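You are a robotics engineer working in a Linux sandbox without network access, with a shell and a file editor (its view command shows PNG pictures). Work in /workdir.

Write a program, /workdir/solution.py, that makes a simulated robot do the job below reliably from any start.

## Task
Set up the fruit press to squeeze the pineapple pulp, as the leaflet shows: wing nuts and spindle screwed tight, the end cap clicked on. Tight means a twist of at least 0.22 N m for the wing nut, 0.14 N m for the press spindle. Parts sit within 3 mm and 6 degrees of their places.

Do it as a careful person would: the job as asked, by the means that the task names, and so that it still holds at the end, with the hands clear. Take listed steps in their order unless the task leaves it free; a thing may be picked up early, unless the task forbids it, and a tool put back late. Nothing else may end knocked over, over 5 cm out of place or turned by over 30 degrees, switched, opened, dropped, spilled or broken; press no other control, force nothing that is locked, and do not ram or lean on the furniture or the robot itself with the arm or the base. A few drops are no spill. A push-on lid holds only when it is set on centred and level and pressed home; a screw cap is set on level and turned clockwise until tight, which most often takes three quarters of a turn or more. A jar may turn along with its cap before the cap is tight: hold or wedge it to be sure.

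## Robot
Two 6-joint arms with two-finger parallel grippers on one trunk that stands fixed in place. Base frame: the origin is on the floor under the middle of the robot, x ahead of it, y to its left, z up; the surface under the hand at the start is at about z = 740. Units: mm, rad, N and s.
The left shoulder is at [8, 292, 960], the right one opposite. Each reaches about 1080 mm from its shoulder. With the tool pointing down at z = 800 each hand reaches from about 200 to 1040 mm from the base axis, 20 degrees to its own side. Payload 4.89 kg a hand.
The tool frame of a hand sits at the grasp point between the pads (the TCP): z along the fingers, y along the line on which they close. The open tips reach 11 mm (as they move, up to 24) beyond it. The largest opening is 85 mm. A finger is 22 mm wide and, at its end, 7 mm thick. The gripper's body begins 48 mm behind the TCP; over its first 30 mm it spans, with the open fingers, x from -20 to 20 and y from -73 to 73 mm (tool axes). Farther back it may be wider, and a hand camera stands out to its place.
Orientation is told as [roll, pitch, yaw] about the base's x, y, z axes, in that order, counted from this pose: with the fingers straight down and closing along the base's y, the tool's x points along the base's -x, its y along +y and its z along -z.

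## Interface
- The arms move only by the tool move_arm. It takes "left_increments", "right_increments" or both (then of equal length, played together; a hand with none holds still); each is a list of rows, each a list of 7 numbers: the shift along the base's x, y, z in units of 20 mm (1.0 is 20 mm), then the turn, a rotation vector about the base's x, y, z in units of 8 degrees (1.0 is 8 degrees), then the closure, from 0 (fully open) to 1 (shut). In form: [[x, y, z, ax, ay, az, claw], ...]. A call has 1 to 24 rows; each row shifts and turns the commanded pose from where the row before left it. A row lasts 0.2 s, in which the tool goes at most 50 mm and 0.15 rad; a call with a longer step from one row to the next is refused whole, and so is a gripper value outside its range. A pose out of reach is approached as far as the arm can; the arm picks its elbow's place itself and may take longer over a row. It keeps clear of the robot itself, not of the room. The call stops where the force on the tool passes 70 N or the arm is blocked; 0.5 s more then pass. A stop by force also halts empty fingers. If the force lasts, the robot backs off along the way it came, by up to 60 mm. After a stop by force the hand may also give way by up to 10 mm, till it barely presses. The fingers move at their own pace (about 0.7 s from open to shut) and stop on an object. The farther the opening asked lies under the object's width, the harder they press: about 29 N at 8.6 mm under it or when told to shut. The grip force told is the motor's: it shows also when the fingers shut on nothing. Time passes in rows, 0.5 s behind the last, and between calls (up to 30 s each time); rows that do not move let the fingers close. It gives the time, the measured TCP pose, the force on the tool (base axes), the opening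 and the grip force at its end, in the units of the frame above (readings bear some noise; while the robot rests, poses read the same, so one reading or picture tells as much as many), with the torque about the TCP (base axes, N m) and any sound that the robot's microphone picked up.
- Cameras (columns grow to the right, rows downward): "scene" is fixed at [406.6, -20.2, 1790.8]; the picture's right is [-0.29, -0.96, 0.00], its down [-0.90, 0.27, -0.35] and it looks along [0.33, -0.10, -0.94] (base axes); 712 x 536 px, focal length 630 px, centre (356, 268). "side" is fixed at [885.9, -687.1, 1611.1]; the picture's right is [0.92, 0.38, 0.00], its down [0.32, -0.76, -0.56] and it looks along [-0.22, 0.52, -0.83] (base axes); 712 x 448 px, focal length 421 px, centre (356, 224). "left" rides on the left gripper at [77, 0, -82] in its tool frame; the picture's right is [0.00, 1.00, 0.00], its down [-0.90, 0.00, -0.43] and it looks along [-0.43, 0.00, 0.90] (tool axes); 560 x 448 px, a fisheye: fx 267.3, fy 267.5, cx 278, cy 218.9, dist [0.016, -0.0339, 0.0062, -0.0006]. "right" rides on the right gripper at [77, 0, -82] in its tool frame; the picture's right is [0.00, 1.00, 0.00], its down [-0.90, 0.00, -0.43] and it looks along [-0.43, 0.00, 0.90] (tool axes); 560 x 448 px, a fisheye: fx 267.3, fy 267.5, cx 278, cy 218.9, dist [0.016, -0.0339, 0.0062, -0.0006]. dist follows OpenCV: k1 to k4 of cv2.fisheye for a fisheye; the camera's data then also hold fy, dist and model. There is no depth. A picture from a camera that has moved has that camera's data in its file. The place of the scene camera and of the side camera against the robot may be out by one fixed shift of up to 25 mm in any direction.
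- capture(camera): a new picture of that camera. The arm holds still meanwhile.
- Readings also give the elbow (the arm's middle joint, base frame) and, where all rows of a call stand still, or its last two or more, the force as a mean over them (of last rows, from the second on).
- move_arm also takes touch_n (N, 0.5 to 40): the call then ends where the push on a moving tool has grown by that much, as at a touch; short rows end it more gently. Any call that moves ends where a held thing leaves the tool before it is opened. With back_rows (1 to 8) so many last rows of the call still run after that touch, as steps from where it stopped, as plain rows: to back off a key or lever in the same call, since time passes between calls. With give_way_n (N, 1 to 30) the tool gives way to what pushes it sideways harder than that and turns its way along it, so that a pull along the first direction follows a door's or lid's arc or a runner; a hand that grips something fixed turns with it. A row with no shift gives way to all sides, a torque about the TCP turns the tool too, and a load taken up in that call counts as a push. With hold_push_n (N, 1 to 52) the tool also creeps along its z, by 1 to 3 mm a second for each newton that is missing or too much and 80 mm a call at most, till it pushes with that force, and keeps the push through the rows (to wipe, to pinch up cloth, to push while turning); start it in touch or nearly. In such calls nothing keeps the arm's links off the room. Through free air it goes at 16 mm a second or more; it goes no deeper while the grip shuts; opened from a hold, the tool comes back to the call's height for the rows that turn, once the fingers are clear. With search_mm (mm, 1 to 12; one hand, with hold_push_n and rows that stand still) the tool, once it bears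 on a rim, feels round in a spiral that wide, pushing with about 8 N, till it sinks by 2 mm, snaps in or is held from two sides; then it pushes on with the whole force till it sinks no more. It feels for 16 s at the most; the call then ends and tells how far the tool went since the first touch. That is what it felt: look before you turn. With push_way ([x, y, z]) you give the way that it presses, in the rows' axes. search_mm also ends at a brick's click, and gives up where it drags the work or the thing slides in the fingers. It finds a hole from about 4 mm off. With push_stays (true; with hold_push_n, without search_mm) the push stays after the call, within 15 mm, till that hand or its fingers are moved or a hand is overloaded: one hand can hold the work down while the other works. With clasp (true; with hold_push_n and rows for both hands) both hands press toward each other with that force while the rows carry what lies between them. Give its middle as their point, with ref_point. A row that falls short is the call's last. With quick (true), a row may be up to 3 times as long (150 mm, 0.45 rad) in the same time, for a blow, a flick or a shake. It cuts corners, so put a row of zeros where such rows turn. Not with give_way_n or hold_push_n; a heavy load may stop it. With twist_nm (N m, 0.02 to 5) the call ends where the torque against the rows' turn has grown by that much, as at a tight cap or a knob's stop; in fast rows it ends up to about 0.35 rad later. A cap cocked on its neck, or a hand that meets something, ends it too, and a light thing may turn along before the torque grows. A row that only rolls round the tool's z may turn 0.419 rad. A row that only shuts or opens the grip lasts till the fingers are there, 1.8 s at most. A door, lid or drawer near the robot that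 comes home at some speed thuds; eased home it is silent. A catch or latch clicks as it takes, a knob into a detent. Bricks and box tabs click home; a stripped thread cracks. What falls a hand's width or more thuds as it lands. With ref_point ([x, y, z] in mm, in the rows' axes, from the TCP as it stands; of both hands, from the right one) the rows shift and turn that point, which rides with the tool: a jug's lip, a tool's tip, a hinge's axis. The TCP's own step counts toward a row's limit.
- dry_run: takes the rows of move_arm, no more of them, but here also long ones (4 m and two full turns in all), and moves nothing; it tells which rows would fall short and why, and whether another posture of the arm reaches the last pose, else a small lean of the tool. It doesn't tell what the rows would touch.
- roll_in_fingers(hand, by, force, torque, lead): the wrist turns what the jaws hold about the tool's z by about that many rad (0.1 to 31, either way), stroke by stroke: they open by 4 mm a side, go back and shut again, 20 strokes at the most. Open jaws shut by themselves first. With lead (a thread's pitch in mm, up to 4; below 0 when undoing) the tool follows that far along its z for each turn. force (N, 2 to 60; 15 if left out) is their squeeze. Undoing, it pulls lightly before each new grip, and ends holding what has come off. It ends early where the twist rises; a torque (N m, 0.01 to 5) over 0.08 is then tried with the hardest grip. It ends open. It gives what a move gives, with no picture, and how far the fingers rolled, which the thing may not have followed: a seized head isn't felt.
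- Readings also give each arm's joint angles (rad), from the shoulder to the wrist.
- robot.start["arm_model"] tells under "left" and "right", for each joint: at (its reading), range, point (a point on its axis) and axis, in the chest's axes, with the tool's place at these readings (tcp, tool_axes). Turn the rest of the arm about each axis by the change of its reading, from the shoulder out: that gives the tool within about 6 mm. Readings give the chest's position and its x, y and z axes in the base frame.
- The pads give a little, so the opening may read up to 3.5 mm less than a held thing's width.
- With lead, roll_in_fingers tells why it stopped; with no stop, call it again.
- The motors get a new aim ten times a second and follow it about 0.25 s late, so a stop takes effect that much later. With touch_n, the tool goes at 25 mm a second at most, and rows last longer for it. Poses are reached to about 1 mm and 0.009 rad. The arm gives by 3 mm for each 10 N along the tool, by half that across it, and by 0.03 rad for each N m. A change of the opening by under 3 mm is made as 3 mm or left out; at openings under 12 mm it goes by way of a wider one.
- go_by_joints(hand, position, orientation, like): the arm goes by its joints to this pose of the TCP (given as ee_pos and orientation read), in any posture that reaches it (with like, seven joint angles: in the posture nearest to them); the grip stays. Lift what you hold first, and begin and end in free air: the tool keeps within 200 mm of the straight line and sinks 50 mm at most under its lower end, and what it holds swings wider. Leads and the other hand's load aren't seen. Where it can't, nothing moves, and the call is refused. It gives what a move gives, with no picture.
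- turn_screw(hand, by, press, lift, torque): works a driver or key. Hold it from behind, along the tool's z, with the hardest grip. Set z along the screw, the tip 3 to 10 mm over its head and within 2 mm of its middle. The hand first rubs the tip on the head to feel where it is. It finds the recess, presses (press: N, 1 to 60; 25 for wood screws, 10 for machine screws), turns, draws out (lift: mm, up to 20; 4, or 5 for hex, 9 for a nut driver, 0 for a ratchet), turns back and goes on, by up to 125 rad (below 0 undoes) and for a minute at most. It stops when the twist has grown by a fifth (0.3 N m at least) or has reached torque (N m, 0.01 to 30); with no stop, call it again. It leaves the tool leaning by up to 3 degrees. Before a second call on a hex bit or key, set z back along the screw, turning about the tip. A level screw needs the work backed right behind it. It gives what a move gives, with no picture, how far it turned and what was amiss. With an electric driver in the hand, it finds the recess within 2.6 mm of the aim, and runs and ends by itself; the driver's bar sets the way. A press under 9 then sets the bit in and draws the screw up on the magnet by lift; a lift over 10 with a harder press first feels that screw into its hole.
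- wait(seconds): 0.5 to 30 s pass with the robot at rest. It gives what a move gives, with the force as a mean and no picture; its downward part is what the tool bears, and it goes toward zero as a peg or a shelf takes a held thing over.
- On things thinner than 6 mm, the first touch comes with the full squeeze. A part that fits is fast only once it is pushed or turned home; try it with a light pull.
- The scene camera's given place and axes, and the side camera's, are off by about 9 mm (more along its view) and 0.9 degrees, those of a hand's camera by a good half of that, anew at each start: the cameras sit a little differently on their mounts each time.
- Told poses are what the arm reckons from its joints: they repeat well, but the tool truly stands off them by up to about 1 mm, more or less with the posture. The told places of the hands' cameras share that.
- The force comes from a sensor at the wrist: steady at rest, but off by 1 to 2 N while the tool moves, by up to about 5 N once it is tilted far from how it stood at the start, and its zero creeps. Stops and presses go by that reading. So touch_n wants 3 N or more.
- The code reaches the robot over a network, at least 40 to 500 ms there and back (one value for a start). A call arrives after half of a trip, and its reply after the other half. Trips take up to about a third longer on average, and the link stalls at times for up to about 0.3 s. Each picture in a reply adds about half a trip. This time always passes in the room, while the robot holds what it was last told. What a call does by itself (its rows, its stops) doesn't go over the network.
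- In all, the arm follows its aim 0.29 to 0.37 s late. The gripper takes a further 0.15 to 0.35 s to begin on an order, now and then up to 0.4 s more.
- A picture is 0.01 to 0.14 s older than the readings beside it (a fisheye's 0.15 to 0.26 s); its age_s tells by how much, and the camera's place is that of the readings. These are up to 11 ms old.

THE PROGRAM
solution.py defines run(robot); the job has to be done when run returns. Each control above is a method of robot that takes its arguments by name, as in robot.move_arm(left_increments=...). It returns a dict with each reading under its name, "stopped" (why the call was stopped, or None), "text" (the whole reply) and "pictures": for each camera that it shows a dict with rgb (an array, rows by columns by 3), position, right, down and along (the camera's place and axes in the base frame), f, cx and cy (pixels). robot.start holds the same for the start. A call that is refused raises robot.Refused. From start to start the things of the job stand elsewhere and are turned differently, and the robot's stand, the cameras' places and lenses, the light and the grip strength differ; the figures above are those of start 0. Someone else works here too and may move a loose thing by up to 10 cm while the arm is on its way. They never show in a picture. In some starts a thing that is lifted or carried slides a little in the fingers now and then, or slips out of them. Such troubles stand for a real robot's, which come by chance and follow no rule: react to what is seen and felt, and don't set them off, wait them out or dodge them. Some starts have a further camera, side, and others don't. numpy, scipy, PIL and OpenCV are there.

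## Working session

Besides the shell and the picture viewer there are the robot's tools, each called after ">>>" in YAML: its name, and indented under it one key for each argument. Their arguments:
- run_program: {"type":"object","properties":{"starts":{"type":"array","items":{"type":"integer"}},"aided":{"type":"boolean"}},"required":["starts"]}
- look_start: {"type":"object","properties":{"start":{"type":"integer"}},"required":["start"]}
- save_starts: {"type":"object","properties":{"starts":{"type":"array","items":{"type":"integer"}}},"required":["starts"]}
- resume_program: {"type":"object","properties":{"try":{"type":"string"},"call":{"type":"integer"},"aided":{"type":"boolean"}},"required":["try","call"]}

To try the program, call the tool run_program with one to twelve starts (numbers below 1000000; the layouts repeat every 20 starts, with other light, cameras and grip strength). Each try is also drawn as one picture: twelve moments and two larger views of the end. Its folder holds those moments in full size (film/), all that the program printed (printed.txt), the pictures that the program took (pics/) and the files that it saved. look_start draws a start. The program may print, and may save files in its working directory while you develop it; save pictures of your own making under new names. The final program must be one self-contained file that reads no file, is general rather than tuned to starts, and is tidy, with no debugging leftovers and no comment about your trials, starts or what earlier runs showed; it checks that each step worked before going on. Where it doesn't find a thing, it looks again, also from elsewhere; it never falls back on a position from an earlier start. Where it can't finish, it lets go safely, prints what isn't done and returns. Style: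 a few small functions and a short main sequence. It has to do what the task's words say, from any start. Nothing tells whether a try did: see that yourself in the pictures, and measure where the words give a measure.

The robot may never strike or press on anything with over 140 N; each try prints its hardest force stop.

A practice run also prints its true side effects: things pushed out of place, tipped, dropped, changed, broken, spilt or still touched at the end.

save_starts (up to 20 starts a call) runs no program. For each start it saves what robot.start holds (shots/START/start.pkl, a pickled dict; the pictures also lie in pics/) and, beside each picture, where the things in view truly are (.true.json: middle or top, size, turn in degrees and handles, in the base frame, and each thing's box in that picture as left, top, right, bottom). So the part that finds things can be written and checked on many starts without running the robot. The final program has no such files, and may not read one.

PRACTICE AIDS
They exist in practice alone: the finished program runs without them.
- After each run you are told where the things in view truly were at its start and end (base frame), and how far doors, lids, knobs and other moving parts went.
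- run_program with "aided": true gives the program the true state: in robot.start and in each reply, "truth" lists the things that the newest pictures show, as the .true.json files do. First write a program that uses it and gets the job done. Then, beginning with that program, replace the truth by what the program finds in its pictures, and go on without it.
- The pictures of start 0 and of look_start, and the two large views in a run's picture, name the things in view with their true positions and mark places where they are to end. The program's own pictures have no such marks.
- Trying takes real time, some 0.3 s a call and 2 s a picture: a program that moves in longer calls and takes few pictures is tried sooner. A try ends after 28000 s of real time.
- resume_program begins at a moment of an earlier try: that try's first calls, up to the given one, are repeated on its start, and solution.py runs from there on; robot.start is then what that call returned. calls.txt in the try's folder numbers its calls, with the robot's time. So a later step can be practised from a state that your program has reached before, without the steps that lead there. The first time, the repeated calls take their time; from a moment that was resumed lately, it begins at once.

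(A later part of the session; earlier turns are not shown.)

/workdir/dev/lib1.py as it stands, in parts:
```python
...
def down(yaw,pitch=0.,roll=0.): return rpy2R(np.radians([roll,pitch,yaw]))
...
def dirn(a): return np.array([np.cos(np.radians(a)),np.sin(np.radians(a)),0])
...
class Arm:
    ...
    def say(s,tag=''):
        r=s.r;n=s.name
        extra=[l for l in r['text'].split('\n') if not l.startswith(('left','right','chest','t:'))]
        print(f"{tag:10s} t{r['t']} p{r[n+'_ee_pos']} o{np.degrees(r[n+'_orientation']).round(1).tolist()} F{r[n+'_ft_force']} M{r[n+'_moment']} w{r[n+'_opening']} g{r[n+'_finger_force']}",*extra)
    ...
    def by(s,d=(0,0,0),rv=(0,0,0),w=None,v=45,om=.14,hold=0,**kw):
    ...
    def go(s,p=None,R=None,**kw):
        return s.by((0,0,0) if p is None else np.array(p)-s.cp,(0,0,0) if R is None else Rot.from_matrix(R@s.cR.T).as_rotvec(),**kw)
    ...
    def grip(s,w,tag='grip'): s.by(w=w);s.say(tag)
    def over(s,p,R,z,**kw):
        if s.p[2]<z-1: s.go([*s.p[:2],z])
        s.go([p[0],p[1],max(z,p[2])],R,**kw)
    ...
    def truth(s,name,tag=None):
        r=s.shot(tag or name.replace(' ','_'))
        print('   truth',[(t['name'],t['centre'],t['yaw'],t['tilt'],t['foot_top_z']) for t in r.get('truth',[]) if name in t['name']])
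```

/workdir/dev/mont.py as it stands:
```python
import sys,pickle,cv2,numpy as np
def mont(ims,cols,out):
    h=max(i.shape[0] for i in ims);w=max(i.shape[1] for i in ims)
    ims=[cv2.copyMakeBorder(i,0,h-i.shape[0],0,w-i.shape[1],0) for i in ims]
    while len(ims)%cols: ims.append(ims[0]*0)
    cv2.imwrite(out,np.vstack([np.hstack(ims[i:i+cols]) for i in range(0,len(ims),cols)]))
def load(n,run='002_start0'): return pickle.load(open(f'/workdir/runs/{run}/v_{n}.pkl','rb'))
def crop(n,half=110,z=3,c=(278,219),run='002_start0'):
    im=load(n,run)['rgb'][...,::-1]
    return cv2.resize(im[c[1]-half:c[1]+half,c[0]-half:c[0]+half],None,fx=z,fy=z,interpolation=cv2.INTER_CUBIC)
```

```bash
cd /workdir; cut -c1-200 runs/007*/printed.txt | head -34; tail -1 runs/007*/calls.txt
```

```text
grip       t109.9 p[726.0, -185.5, 996.9] o[0.1, -0.7, -120.2] F[-0.3, 0.0, 0.6] M[0.0, -0.05, 0.0] w55.9 g0.2
free       t111.0 p[727.4, -183.8, 997.2] o[0.0, -0.2, -119.7] F[-0.2, -0.1, 0.0] M[0.02, -0.04, 0.02] w55.9 g0.1
grip       t116.8 p[727.0, -183.7, 997.3] o[0.2, -0.3, 60.3] F[-1.8, 0.6, -0.1] M[0.08, 0.03, 0.01] w17.9 g28.7
turn       t119.2 p[726.0, -185.8, 996.4] o[-0.1, -0.7, -120.1] F[-6.6, -6.7, 1.0] M[-0.21, 0.1, 0.06] w17.9 g28.9
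grip       t126.0 p[727.0, -184.6, 996.0] o[0.3, -0.3, 60.0] F[0.0, -0.3, 0.3] M[0.02, 0.04, 0.01] w17.9 g28.6
turn       t128.6 p[726.2, -185.1, 995.5] o[0.2, -0.3, -120.0] F[-0.9, -2.5, 0.9] M[-0.08, 0.09, 0.04] w17.9 g28.4
grip       t135.0 p[726.9, -184.5, 995.7] o[0.1, -0.4, 60.3] F[-2.0, 1.3, 0.2] M[-0.01, 0.04, 0.03] w17.9 g28.5
turn       t137.4 p[726.0, -185.2, 995.0] o[0.0, -0.3, -120.3] F[-1.2, -3.0, 0.2] M[-0.04, 0.09, 0.04] w17.9 g28.7
grip       t144.6 p[726.8, -184.5, 995.1] o[-0.1, -0.2, 60.2] F[-0.2, -0.3, 0.1] M[0.04, -0.01, 0.02] w17.9 g29.0
turn       t147.0 p[726.3, -185.4, 994.2] o[-0.2, -0.4, -119.8] F[-1.2, -2.6, 0.5] M[-0.07, 0.06, 0.05] w17.9 g28.6
   truth [('wing nut', [726.0, -185.0, 977.0], -122.0, 0, [967.0, 988.0]), ('wing nut', [548.0, -440.0, 758.0], 6.0, 0, [748.0, 769.0])]
grip       t153.5 p[727.0, -184.4, 994.0] o[0.0, -0.2, 60.1] F[-1.6, 0.2, 0.4] M[0.1, 0.05, 0.03] w17.9 g29.0
turn       t155.9 p[726.3, -185.3, 993.5] o[-0.1, -0.3, -120.1] F[-1.4, -2.8, 0.8] M[0.0, 0.05, 0.05] w17.9 g28.9
grip       t162.4 p[726.8, -184.3, 993.0] o[0.2, -0.4, 60.1] F[-2.1, 0.9, 0.5] M[0.06, 0.09, 0.04] w17.9 g28.6
turn       t164.7 p[726.2, -185.4, 992.4] o[0.1, -0.4, -120.1] F[-2.0, -3.3, 0.8] M[0.06, 0.04, 0.06] w17.9 g29.1
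grip       t171.3 p[726.6, -184.6, 992.1] o[0.2, -0.4, 60.1] F[-1.7, 0.9, 0.1] M[0.05, 0.1, 0.02] w17.9 g28.4
turn       t173.8 p[726.4, -185.0, 991.3] o[0.1, -0.2, -120.0] F[-0.3, -0.5, 0.1] M[0.07, 0.01, 0.06] w17.9 g29.2
grip       t180.6 p[726.7, -184.7, 991.6] o[0.2, -0.3, 60.0] F[-0.7, 0.1, 0.1] M[0.05, 0.0, 0.03] w17.9 g29.0
turn       t183.0 p[726.3, -185.0, 991.0] o[0.2, -0.4, -119.9] F[-1.6, -2.8, 0.4] M[0.02, 0.06, 0.05] w17.9 g28.6
   truth [('wing nut', [726.0, -185.0, 975.0], -123.0, 0, [964.0, 985.0]), ('wing nut', [548.0, -440.0, 758.0], 6.0, 0, [748.0, 769.0])]
grip       t189.9 p[726.9, -184.5, 991.0] o[0.2, -0.3, 60.1] F[-1.4, 0.6, 0.0] M[0.01, 0.02, 0.03] w17.9 g28.8
turn       t192.3 p[726.3, -185.0, 990.4] o[0.1, -0.5, -119.9] F[-1.7, -3.2, 0.8] M[0.02, 0.09, 0.04] w17.9 g28.9
grip       t198.9 p[726.8, -184.2, 989.9] o[0.2, -0.1, 60.2] F[-1.5, 0.7, 0.1] M[0.04, 0.03, 0.03] w17.9 g28.5
turn       t201.6 p[726.1, -185.4, 989.6] o[0.0, -0.4, -120.2] F[-1.7, -2.6, 0.5] M[-0.01, 0.12, 0.05] w17.9 g28.9
grip       t208.1 p[727.0, -184.6, 989.6] o[0.0, -0.1, 60.2] F[-0.2, -0.3, 0.4] M[0.07, -0.03, 0.01] w17.9 g28.7
turn       t210.5 p[727.0, -184.3, 988.9] o[0.0, -0.2, -119.9] F[0.1, -0.5, 3.1] M[0.0, -0.01, 0.08] w17.9 g28.9
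grip       t217.1 p[727.0, -184.2, 988.8] o[0.2, -0.3, 60.1] F[-2.7, 0.6, 1.3] M[0.05, 0.02, 0.01] w17.9 g28.9
turn       t218.3 p[727.2, -184.5, 988.7] o[0.2, -0.3, 32.9] F[-0.1, -0.1, 0.3] M[0.03, -0.01, -0.19] w17.7 g29.3 stopped in row 3 (right hand): the torque grew by the amount asked; the commanded pose
   truth [('wing nut', [726.0, -185.0, 973.0], 45.0, 0, [962.0, 983.0]), ('wing nut', [548.0, -440.0, 758.0], 6.0, 0, [748.0, 769.0])]
   truth [('wing nut', [726.0, -185.0, 973.0], 45.0, 0, [962.0, 983.0]), ('wing nut', [548.0, -440.0, 758.0], 6.0, 0, [748.0, 769.0])]
           t219.7 p[727.3, -184.5, 988.7] o[0.2, -0.3, 34.1] F[-0.4, -0.3, 0.7] M[0.06, -0.01, -0.06] w17.7 g28.6
more       t221.0 p[727.3, -184.6, 988.7] o[0.2, -0.3, 30.4] F[0.1, 0.1, 0.1] M[-0.09, -0.02, -0.04] w17.2 g28.9
more       t222.4 p[727.4, -184.6, 988.7] o[0.2, -0.3, 26.1] F[0.2, -0.4, -0.2] M[0.02, -0.08, -0.09] w16.8 g28.9
more       t223.7 p[727.4, -184.6, 988.7] o[0.1, -0.3, 22.5] F[0.2, -0.4, 0.8] M[0.03, 0.04, 0.1] w16.3 g29.0
166 254.7 s capture
```

```bash
cd /workdir
cat > dev/e6.py <<'E'
def run(robot):
    R=Arm(robot,'right');R.r=robot.wait(seconds=.5);R.w=15
    for k in range(3):
        R.by(rv=[0,0,-np.radians(50)],om=.3,hold_push_n=4,twist_nm=.12);R.say('turn')
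    R.truth('spindle')
    for k in range(10):
        R.by(w=42);R.by(rv=[0,0,np.radians(300)],om=.41);R.grip(15)
        R.by(rv=[0,0,-np.radians(300)],om=.4,hold_push_n=2,twist_nm=.12);R.say('turn');st=R.r['stopped']
        R.truth('spindle')
        if st:break
    for k in range(12):
        R.by(rv=[0,0,-np.radians(2)],hold=2);R.say('more')
        if R.r['right_moment'][2]>.28:break
    R.grip(45);R.by([0,0,60],hold=2);R.truth('spindle','spindle_done');R.truth('frame')
    def pre(g,Rg): R.go(g+[0,0,10],Rg);R.go(g+[0,0,5],Rg);R.go(g,Rg,hold=1);R.say('pre')
    ax=np.array([717.9,-94.6,0])
    g=np.array([806,-482.4,780]);Rg=down(-6)
    R.over([700,-400,0],Rg,1060,w=38);R.go([g[0],g[1],900]);pre(g,Rg);R.by([0,0,-15],v=1,touch_n=3);R.say('spoke');R.by([0,0,2]);R.grip(10);R.by([0,0,70],hold=2);R.say();R.truth('wheel','wheel_held')
    g=ax+[0,0,1050];R.over([700,-400,0],Rg,1060);R.over(g,Rg,1060);pre(g,Rg);R.truth('wheel','wheel_over');R.by([0,0,-40],v=2,touch_n=4);R.say('touch');R.truth('wheel','wheel_in')
    R.grip(40);R.by([0,0,50],hold=2);R.truth('wheel','wheel_set')
    b=np.array([544.5,-389.0,0]);bx=dirn(-84.3)
    g=b+97.4*bx+[0,0,778];Rg=down(5.7)
    R.over(g,Rg,1060,w=36);pre(g,Rg);R.grip(5);R.by([0,0,60],hold=2);R.say();R.truth('cap','cap_held')
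    g=ax+[0,0,1046];R.over(g,Rg,1060);pre(g,Rg);R.truth('cap','cap_over');R.by([0,0,-20],v=1,touch_n=4);R.say('touch');R.truth('cap','cap_on')
    for k in range(10):
        R.by([0,0,-1.5],hold=2);R.say('push')
        if R.r['right_ft_force'][2]>48:break
    R.truth('cap','cap_pushed')
E
cat dev/lib1.py dev/e6.py > solution.py
```

```text
(no output)
```

>>> resume_program:
  try: "007_start0"
  call: 166
  aided: true

```text
start 0: the program ran to its end; ended at 423 s after 104 calls; force stops 0; side effects: press cap is still touched; picture: runs/008_start0/film.png
truly, at the start (base frame, mm): press frame middle [684.0, -99.0, 858.0], turned -84.0 degrees; juice glass middle [500.0, -140.0, 765.0], turned -139.0 degrees; juice pan middle [939.0, 59.0, 753.0], turned 106.0 degrees; perforated sleeve middle [922.0, 236.0, 775.0], turned -169.0 degrees; pineapple pulp bundle middle [653.0, 175.0, 763.0], turned -93.0 degrees; wooden piston middle [670.0, 306.0, 763.0], turned 176.0 degrees; crossbar middle [656.0, -380.0, 752.0], turned -99.0 degrees; thick washer middle [533.0, -286.0, 758.0], turned -84.0 degrees; thick washer middle [538.0, -335.0, 758.0], turned -84.0 degrees; hand wheel middle [805.0, -484.0, 748.0], turned 174.0 degrees; wing nut middle [543.0, -390.0, 758.0], turned 6.0 degrees; wing nut middle [548.0, -440.0, 758.0], turned 6.0 degrees; press spindle middle [775.0, -323.0, 801.0], turned -113.0 degrees; end cap middle [553.0, -487.0, 757.0], turned -84.0 degrees; parts board middle [543.0, -385.0, 748.0], turned -84.0 degrees; small saucer middle [653.0, 175.0, 748.0], turned -93.0 degrees
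truly, at the end (base frame, mm): press frame middle [684.0, -99.0, 858.0], turned -84.0 degrees; juice glass middle [500.0, -140.0, 765.0], turned -139.0 degrees; juice pan middle [939.0, 59.0, 753.0], turned 106.0 degrees; perforated sleeve middle [922.0, 236.0, 775.0], turned -169.0 degrees; pineapple pulp bundle middle [653.0, 175.0, 763.0], turned -93.0 degrees; wooden piston middle [670.0, 306.0, 763.0], turned 176.0 degrees; crossbar middle [718.0, -95.0, 952.0], turned -84.0 degrees; thick washer middle [727.0, -184.0, 960.0], turned -84.0 degrees; thick washer middle [707.0, -6.0, 960.0], turned -80.0 degrees; hand wheel middle [718.0, -95.0, 990.0], turned 170.0 degrees; wing nut middle [726.0, -185.0, 973.0], turned 43.0 degrees; wing nut middle [548.0, -440.0, 758.0], turned 6.0 degrees; press spindle middle [718.0, -95.0, 954.0], turned -115.0 degrees; end cap middle [718.0, -95.0, 1010.0], turned -84.0 degrees; spindle block middle [775.0, -323.0, 762.0], turned -113.0 degrees; small saucer middle [653.0, 175.0, 748.0], turned -93.0 degrees
 changed by as much as was asked; the commanded pose now lies on the row's line, as far along as the tool got
   truth [('hand wheel', [718.0, -95.0, 997.0], 172.0, 9, [981.0, 1013.0])]
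grip       t383.2 p[717.5, -94.8, 1021.9] o[-0.2, -0.1, -5.7] F[-0.3, -0.6, 0.2] M[0.09, -0.08, 0.02] w40.5 g0.1
   truth [('hand wheel', [718.0, -95.0, 990.0], 170.0, 0, [982.0, 999.0])]
pre        t393.7 p[553.9, -485.2, 777.6] o[-0.1, 0.0, 5.6] F[-0.6, -0.2, 0.3] M[0.04, -0.09, 0.04] w36.3 g0.1
grip       t395.2 p[553.9, -485.2, 777.7] o[-0.1, 0.0, 5.6] F[-0.3, 0.0, 0.5] M[-0.01, -0.04, 0.03] w20.7 g28.7
           t396.8 p[553.9, -484.9, 837.8] o[-0.1, 0.0, 5.6] F[-0.3, -0.2, -0.1] M[0.04, -0.06, 0.02] w20.7 g28.7
   truth [('end cap', [553.0, -485.0, 818.0], -84.0, 0, [808.0, 827.0])]
pre        t406.3 p[717.4, -94.8, 1045.8] o[0.1, 0.0, 5.6] F[-0.6, -0.4, 0.4] M[0.06, -0.1, 0.03] w20.7 g29.0
   truth [('end cap', [716.0, -95.0, 1026.0], -84.0, 0, [1016.0, 1035.0])]
touch      t409.4 p[717.8, -94.7, 1038.8] o[0.1, 0.0, 5.6] F[0.1, 0.0, 0.9] M[0.0, -0.13, 0.03] w20.7 g28.7 stopped in row 11 (right hand): the force on the tool changed by as much as was asked; the commanded pose now lies on the row's line, as far along as the tool got
   truth [('end cap', [717.0, -95.0, 1019.0], -84.0, 0, [1009.0, 1028.0])]
push       t410.9 p[717.5, -94.7, 1038.9] o[0.0, -0.2, 5.6] F[2.3, -0.7, 2.3] M[-0.01, -0.14, 0.03] w20.7 g28.6
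push       t412.3 p[718.0, -94.8, 1038.4] o[0.0, -0.2, 5.6] F[1.3, -0.6, 5.1] M[-0.02, -0.13, 0.04] w20.7 g28.5
push       t413.6 p[718.2, -95.1, 1037.6] o[0.0, -0.4, 5.6] F[3.0, -1.4, 6.7] M[0.0, -0.14, 0.04] w20.7 g28.6
push       t415.0 p[718.3, -95.0, 1033.7] o[0.0, -0.2, 5.6] F[2.0, -0.8, 1.2] M[-0.05, -0.14, 0.02] w20.7 g28.6
push       t416.4 p[718.5, -94.9, 1032.4] o[0.0, -0.2, 5.6] F[2.0, -1.1, 2.1] M[0.01, -0.17, 0.02] w20.7 g28.7
push       t417.7 p[718.6, -95.0, 1030.5] o[0.0, -0.2, 5.6] F[2.1, -1.1, 1.8] M[0.0, -0.16, 0.03] w20.7 g28.8
push       t419.1 p[718.5, -95.1, 1030.1] o[0.0, -0.3, 5.6] F[4.9, -1.9, 3.3] M[0.03, -0.19, 0.02] w20.7 g29.1
push       t420.4 p[718.6, -95.0, 1030.0] o[0.0, -0.2, 5.6] F[2.1, -1.3, 5.2] M[0.02, -0.12, 0.04] w20.7 g28.6
push       t421.8 p[718.5, -95.0, 1029.5] o[0.0, -0.4, 5.6] F[4.9, -1.7, 8.7] M[0.02, -0.15, 0.02] w20.7 g28.7
push       t423.1 p[718.4, -95.2, 1029.4] o[0.0, -0.5, 5.6] F[4.9, -2.1, 11.5] M[0.05, -0.13, 0.04] w20.7 g28.8
   truth [('end cap', [718.0, -95.0, 1010.0], -84.0, 5, [999.0, 1020.0])]
```

```bash
cd /workdir; cut -c1-170 runs/008*/printed.txt | head -38; tail -1 runs/008*/calls.txt
```

```text
turn       t257.2 p[718.3, -95.4, 999.3] o[-0.2, -0.2, -38.6] F[0.6, -4.0, 3.3] M[0.02, 0.08, 0.05] w29.9 g28.6
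turn       t258.6 p[718.1, -95.6, 999.0] o[-0.1, -0.3, -88.5] F[0.2, -3.8, 3.1] M[0.03, 0.05, 0.05] w29.9 g28.3
turn       t259.9 p[718.1, -95.6, 998.9] o[-0.1, -0.2, -138.5] F[-2.7, -3.9, 3.6] M[0.06, 0.04, 0.05] w29.9 g29.0
   truth [('press spindle', [718.0, -95.0, 964.0], 95.0, 0, [908.0, 1020.0]), ('spindle block', [775.0, -323.0, 762.0], -113.0, 0, [740.0, 785.0])]
grip       t266.6 p[718.0, -95.0, 997.0] o[0.2, 0.0, 161.4] F[-1.0, -3.1, 0.2] M[0.02, 0.03, 0.03] w29.7 g28.7
turn       t270.4 p[718.1, -95.3, 995.4] o[0.0, 0.1, -138.4] F[-1.7, -3.8, 1.8] M[0.09, 0.05, 0.05] w29.7 g28.9
   truth [('press spindle', [718.0, -95.0, 962.0], 156.0, 0, [906.0, 1018.0]), ('spindle block', [775.0, -323.0, 762.0], -113.0, 0, [740.0, 785.0])]
grip       t277.1 p[718.3, -95.3, 995.1] o[0.3, -0.2, 161.7] F[-1.5, -2.9, 0.4] M[-0.05, 0.05, 0.01] w29.7 g28.5
turn       t280.9 p[718.1, -95.2, 993.5] o[0.0, -0.2, -138.4] F[-1.8, -4.2, 2.1] M[0.12, 0.04, 0.05] w29.7 g29.1
   truth [('press spindle', [718.0, -95.0, 961.0], -144.0, 0, [905.0, 1017.0]), ('spindle block', [775.0, -323.0, 762.0], -113.0, 0, [740.0, 785.0])]
grip       t287.5 p[718.1, -95.2, 992.4] o[0.1, -0.1, 161.4] F[-1.0, -2.8, 0.2] M[-0.02, 0.03, 0.02] w29.9 g29.0
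turn       t292.2 p[717.8, -95.4, 990.9] o[0.1, -0.2, -138.3] F[-2.7, -3.5, 1.6] M[0.06, -0.08, 0.04] w29.9 g28.6
   truth [('press spindle', [718.0, -95.0, 959.0], -84.0, 0, [903.0, 1015.0]), ('spindle block', [775.0, -323.0, 762.0], -113.0, 0, [740.0, 785.0])]
grip       t299.0 p[718.1, -95.1, 990.6] o[0.2, -0.2, 161.6] F[-1.2, -3.3, 1.0] M[0.01, 0.0, 0.02] w29.7 g29.0
turn       t303.2 p[718.2, -95.5, 989.1] o[0.0, 0.0, -138.5] F[-1.7, -3.6, 0.2] M[0.1, -0.06, 0.04] w29.7 g28.5
   truth [('press spindle', [718.0, -95.0, 958.0], -24.0, 0, [902.0, 1014.0]), ('spindle block', [775.0, -323.0, 762.0], -113.0, 0, [740.0, 785.0])]
grip       t309.5 p[717.9, -95.0, 989.0] o[0.0, -0.1, 161.7] F[-1.3, -2.8, 0.4] M[0.01, 0.02, -0.01] w29.7 g28.9
turn       t314.6 p[718.0, -95.5, 987.5] o[0.1, -0.1, -138.3] F[-2.2, -3.1, 2.2] M[0.05, -0.03, 0.05] w29.7 g28.7
   truth [('press spindle', [718.0, -95.0, 957.0], 36.0, 0, [901.0, 1013.0]), ('spindle block', [775.0, -323.0, 762.0], -113.0, 0, [740.0, 785.0])]
grip       t321.4 p[718.1, -95.1, 986.2] o[0.2, -0.1, 161.7] F[-1.2, -2.9, 0.2] M[-0.01, 0.04, 0.0] w29.9 g29.7
turn       t325.7 p[717.8, -95.5, 984.9] o[0.0, 0.1, -138.3] F[-2.1, -3.1, 0.4] M[0.02, -0.07, 0.04] w29.9 g29.0
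   truth [('press spindle', [718.0, -95.0, 955.0], 96.0, 0, [899.0, 1011.0]), ('spindle block', [775.0, -323.0, 762.0], -113.0, 0, [740.0, 785.0])]
grip       t332.1 p[718.2, -95.2, 984.7] o[0.1, -0.2, 161.7] F[-1.6, -2.9, 0.4] M[0.0, -0.08, 0.03] w29.7 g29.3
turn       t335.1 p[717.3, -94.4, 983.8] o[0.0, 0.1, -40.0] F[-3.8, 0.0, 0.8] M[0.09, 0.01, -0.11] w29.9 g28.9 stopped in row 11 (right hand): the torque grew by the amou
   truth [('press spindle', [718.0, -95.0, 954.0], -96.0, 0, [898.0, 1010.0]), ('spindle block', [775.0, -323.0, 762.0], -113.0, 0, [740.0, 785.0])]
more       t336.7 p[717.3, -94.4, 983.9] o[0.0, 0.1, -39.3] F[-3.3, -0.4, 0.4] M[0.01, -0.06, 0.14] w29.9 g29.0
more       t338.0 p[717.3, -94.3, 983.8] o[0.0, 0.1, -41.1] F[-3.6, -0.5, 0.2] M[0.02, -0.08, 0.16] w29.9 g28.4
more       t339.4 p[717.3, -94.3, 983.8] o[0.0, 0.2, -43.0] F[-2.0, 2.2, 0.4] M[0.02, -0.03, 0.18] w29.9 g29.2
more       t340.7 p[717.4, -94.3, 983.8] o[0.0, 0.2, -45.1] F[-3.2, 0.1, 0.7] M[-0.04, -0.03, 0.19] w29.9 g29.0
more       t342.1 p[717.4, -94.3, 983.8] o[0.0, 0.2, -47.2] F[-1.5, 2.3, 0.1] M[0.03, 0.03, 0.22] w29.9 g28.3
more       t343.4 p[717.4, -94.2, 983.8] o[0.0, 0.2, -48.9] F[-2.3, 1.9, -0.1] M[0.08, -0.09, 0.24] w29.9 g28.8
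more       t344.8 p[717.5, -94.2, 983.8] o[0.0, 0.2, -51.0] F[-2.1, 2.8, 0.1] M[-0.03, -0.07, 0.26] w29.9 g28.2
more       t346.1 p[717.5, -94.2, 983.8] o[0.0, 0.2, -53.1] F[-1.7, 2.6, -0.1] M[-0.03, -0.02, 0.27] w29.9 g28.2
more       t347.5 p[717.6, -94.2, 983.8] o[0.0, 0.2, -55.0] F[-1.9, 2.0, 0.1] M[0.07, -0.05, 0.26] w29.9 g28.6
more       t348.8 p[717.6, -94.2, 983.8] o[0.0, 0.3, -57.1] F[-2.0, 2.6, -0.1] M[-0.04, -0.05, 0.26] w29.9 g28.7
more       t350.2 p[717.8, -94.5, 983.8] o[0.0, 0.3, -58.9] F[-1.5, 2.2, 0.0] M[0.01, -0.01, 0.33] w29.9 g28.8
grip       t351.5 p[718.7, -94.9, 983.8] o[0.1, 0.2, -59.5] F[-0.6, -0.1, 0.2] M[0.01, -0.09, 0.01] w44.9 g0.2
   truth [('press spindle', [718.0, -95.0, 954.0], -115.0, 0, [898.0, 1010.0]), ('spindle block', [775.0, -323.0, 762.0], -113.0, 0, [740.0, 785.0])]
270 423.2 s capture
```

```bash
cd /workdir; cut -c1-200 runs/008*/printed.txt | sed -n '39,50p'; cd dev;  python3 -c "
from mont import *
def cr(run,n):
  im=load(n,run)['pic']['rgb'][130:370,158:398,::-1];return cv2.resize(im,None,fx=1.5,fy=1.5,interpolation=cv2.INTER_CUBIC)
mont([cr('005_start0',n) for n in 'bar_over washer_over1 washer_set1 nut_over'.split()]+[cr('007_start0',n) for n in 'nut_tight nut_done spindle_over spindle_in'.split()]+[cr('008_start0',n) for n in 'wheel_over wheel_in cap_over cap_pushed'.split()],4,'/tmp/a.png')"
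```

```text
   truth [('press frame', [684.0, -99.0, 858.0], -84.0, 0, [740.0, 976.0])]
pre        t361.9 p[806.9, -483.9, 779.8] o[0.2, 0.0, -3.7] F[-0.1, -0.2, 0.9] M[0.03, -0.03, 0.03] w38.0 g0.1
spoke      t364.9 p[807.1, -484.0, 771.5] o[0.2, 0.1, -3.7] F[-1.9, 0.7, 4.6] M[-0.12, 0.02, -0.01] w38.0 g0.3 stopped in row 12 (right hand): the force on the tool changed by as much as was asked; th
grip       t367.2 p[806.8, -483.9, 773.4] o[0.2, 0.0, -3.7] F[0.5, 0.0, 0.0] M[-0.02, 0.05, 0.03] w26.0 g28.8
           t368.7 p[806.7, -484.0, 843.4] o[0.2, 0.1, -3.7] F[-0.4, -0.1, -0.5] M[0.02, -0.07, 0.0] w26.0 g28.6
   truth [('hand wheel', [805.0, -484.0, 818.0], 174.0, 0, [810.0, 826.0])]
pre        t377.6 p[717.4, -94.5, 1049.9] o[-0.2, -0.1, -5.7] F[-0.2, -0.5, 0.2] M[0.08, -0.02, 0.02] w26.0 g28.6
   truth [('hand wheel', [716.0, -94.0, 1025.0], 172.0, 0, [1016.0, 1034.0])]
touch      t381.6 p[718.6, -95.0, 1022.1] o[-0.2, -0.1, -5.7] F[0.7, -0.7, 0.6] M[0.01, -0.05, 0.02] w26.0 g29.2 stopped in row 17 (right hand): the force on the tool changed by as much as was asked; 
   truth [('hand wheel', [718.0, -95.0, 997.0], 172.0, 9, [981.0, 1013.0])]
grip       t383.2 p[717.5, -94.8, 1021.9] o[-0.2, -0.1, -5.7] F[-0.3, -0.6, 0.2] M[0.09, -0.08, 0.02] w40.5 g0.1
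   truth [('hand wheel', [718.0, -95.0, 990.0], 170.0, 0, [982.0, 999.0])]
```

View /tmp/a.png

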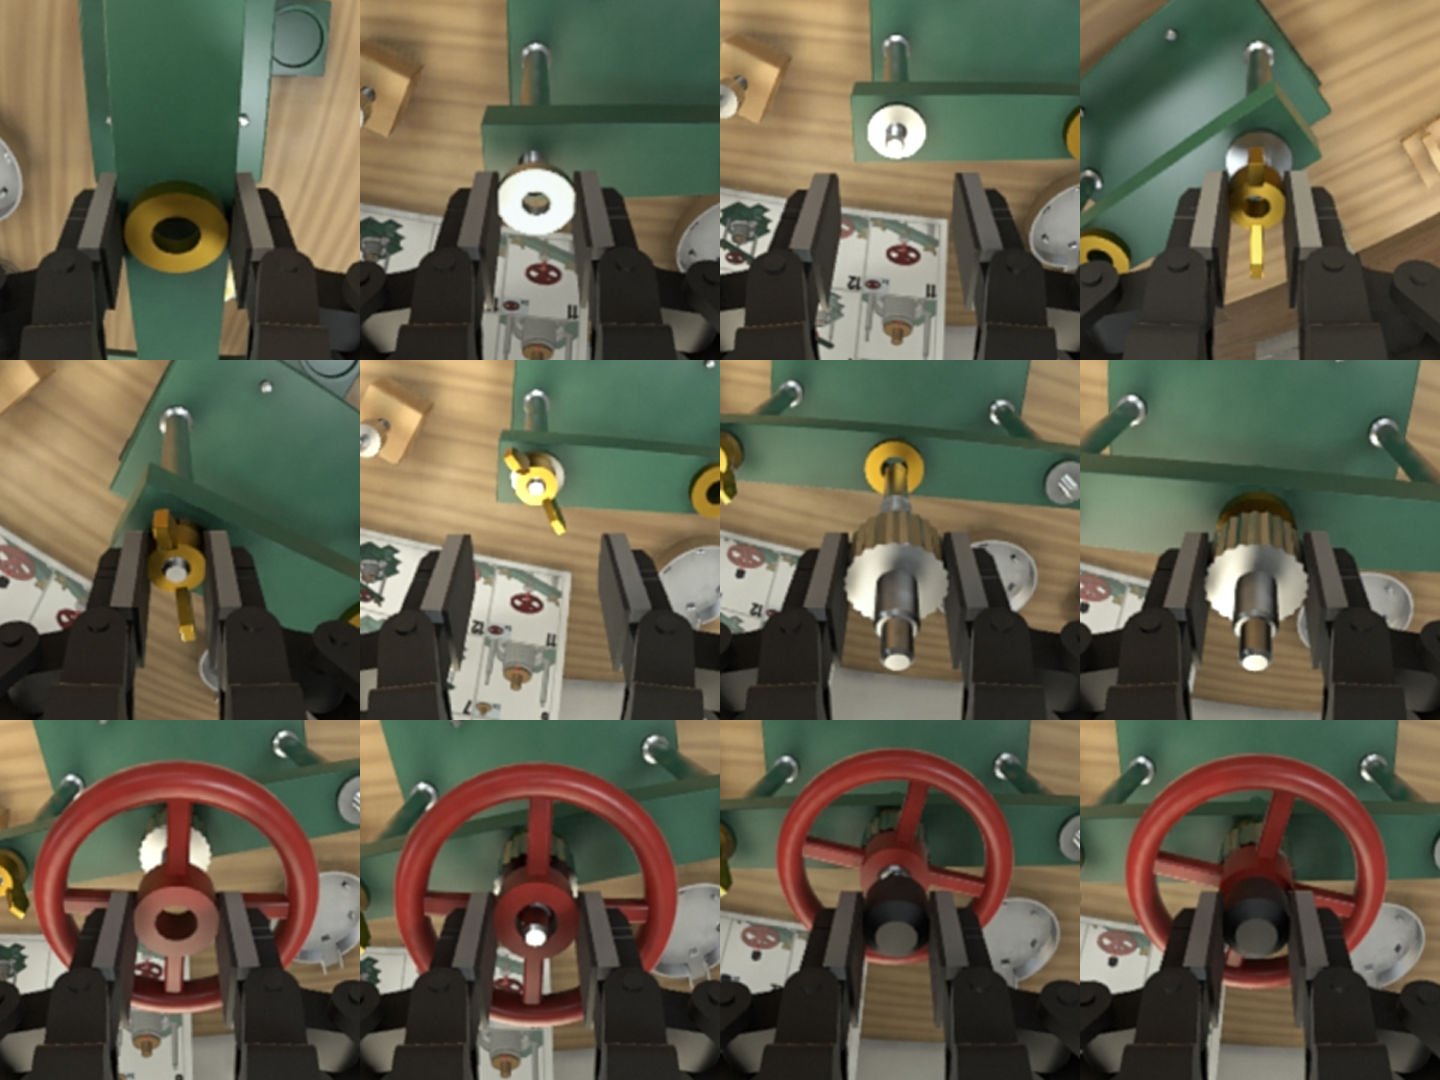

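```bash
cd /workdir && ls && ls dev runs && cat dev/lib1.py
```

```text
dev
pics
runs
shots
solution.py
start0
dev:
c1.py
c2.py
c3.py
cam0.py
e1.py
e2.py
e3.py
e4.py
e5.py
e6.py
fit0.py
fix0.pkl
layouts.py
lib0.py
lib1.py
mont.py

runs:
002_start0
003_start0
004_start0
005_start0
006_start0
007_start0
008_start0
import numpy as np, cv2, pickle, time
from scipy.spatial.transform import Rotation as Rot
R0=np.diag([-1.,1,-1])
def rpy2R(o): return Rot.from_euler('xyz',o).as_matrix()@R0
def R2rpy(R): return Rot.from_matrix(R@R0).as_euler('xyz')
def down(yaw,pitch=0.,roll=0.): return rpy2R(np.radians([roll,pitch,yaw]))
def tip(w): return 11+np.sqrt(57.15**2-(w/2-5)**2)-43.1
def dirn(a): return np.array([np.cos(np.radians(a)),np.sin(np.radians(a)),0])
PICS=[]
class Arm:
    def __init__(s,robot,name,w=85):
        s.robot=robot;s.name=name;s.r=robot.start;s.w=w;s.sync()
    def sync(s): s.cp=s.p;s.cR=s.R
    @property
    def p(s): return np.array(s.r[s.name+'_ee_pos'],float)
    @property
    def R(s): return rpy2R(s.r[s.name+'_orientation'])
    def say(s,tag=''):
        r=s.r;n=s.name
        extra=[l for l in r['text'].split('\n') if not l.startswith(('left','right','chest','t:'))]
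        print(f"{tag:10s} t{r['t']} p{r[n+'_ee_pos']} o{np.degrees(r[n+'_orientation']).round(1).tolist()} F{r[n+'_ft_force']} M{r[n+'_moment']} w{r[n+'_opening']} g{r[n+'_finger_force']}",*extra)
    def rows(s,rows,**kw):
        for i in range(0,len(rows),24):
            s.r=s.robot.move_arm(**{s.name+'_increments':[[float(x) for x in r]+[float(1-s.w/85)] for r in rows[i:i+24]]},**kw)
            if s.r['stopped']: break
        return s.r
    def by(s,d=(0,0,0),rv=(0,0,0),w=None,v=45,om=.14,hold=0,**kw):
        d=np.array(d,float);rv=np.array(rv,float)
        if w is not None: s.w=w
        n=int(max(1,np.ceil(np.linalg.norm(d)/v),np.ceil(np.linalg.norm(rv)/om)))
        r=s.rows([list(d/n/20)+list(np.degrees(rv)/n/8)]*n+[[0]*6]*hold,**kw)
        s.cp=s.cp+d;s.cR=Rot.from_rotvec(rv).as_matrix()@s.cR
        if r['stopped'] or np.linalg.norm(s.cp-s.p)>8: s.sync()
        elif 'hold_push_n' in kw: s.cp[2]=s.p[2]
        return r
    def go(s,p=None,R=None,**kw):
        return s.by((0,0,0) if p is None else np.array(p)-s.cp,(0,0,0) if R is None else Rot.from_matrix(R@s.cR.T).as_rotvec(),**kw)
    def fine(s,p,R,tag='fine',**kw):
        for i in range(4):
            s.go(p,R,hold=1,**kw);e=s.p-p;er=np.degrees(Rot.from_matrix(s.R@R.T).as_rotvec())
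            print('   fine',e.round(1),er.round(2))
            if abs(e).max()<.25 and abs(er).max()<.15: break
    def grip(s,w,tag='grip'): s.by(w=w);s.say(tag)
    def over(s,p,R,z,**kw):
        if s.p[2]<z-1: s.go([*s.p[:2],z])
        s.go([p[0],p[1],max(z,p[2])],R,**kw)
    def shot(s,tag,cam=None):
        r=s.robot.capture(camera=cam or s.name)
        pickle.dump(dict(pic=r['pictures'][cam or s.name],p=s.p,R=s.R,w=s.r[s.name+'_opening'],truth=r.get('truth')),open(f'v_{tag}.pkl','wb'))
        return r
    def truth(s,name,tag=None):
        r=s.shot(tag or name.replace(' ','_'))
        print('   truth',[(t['name'],t['centre'],t['yaw'],t['tilt'],t['foot_top_z']) for t in r.get('truth',[]) if name in t['name']])
```

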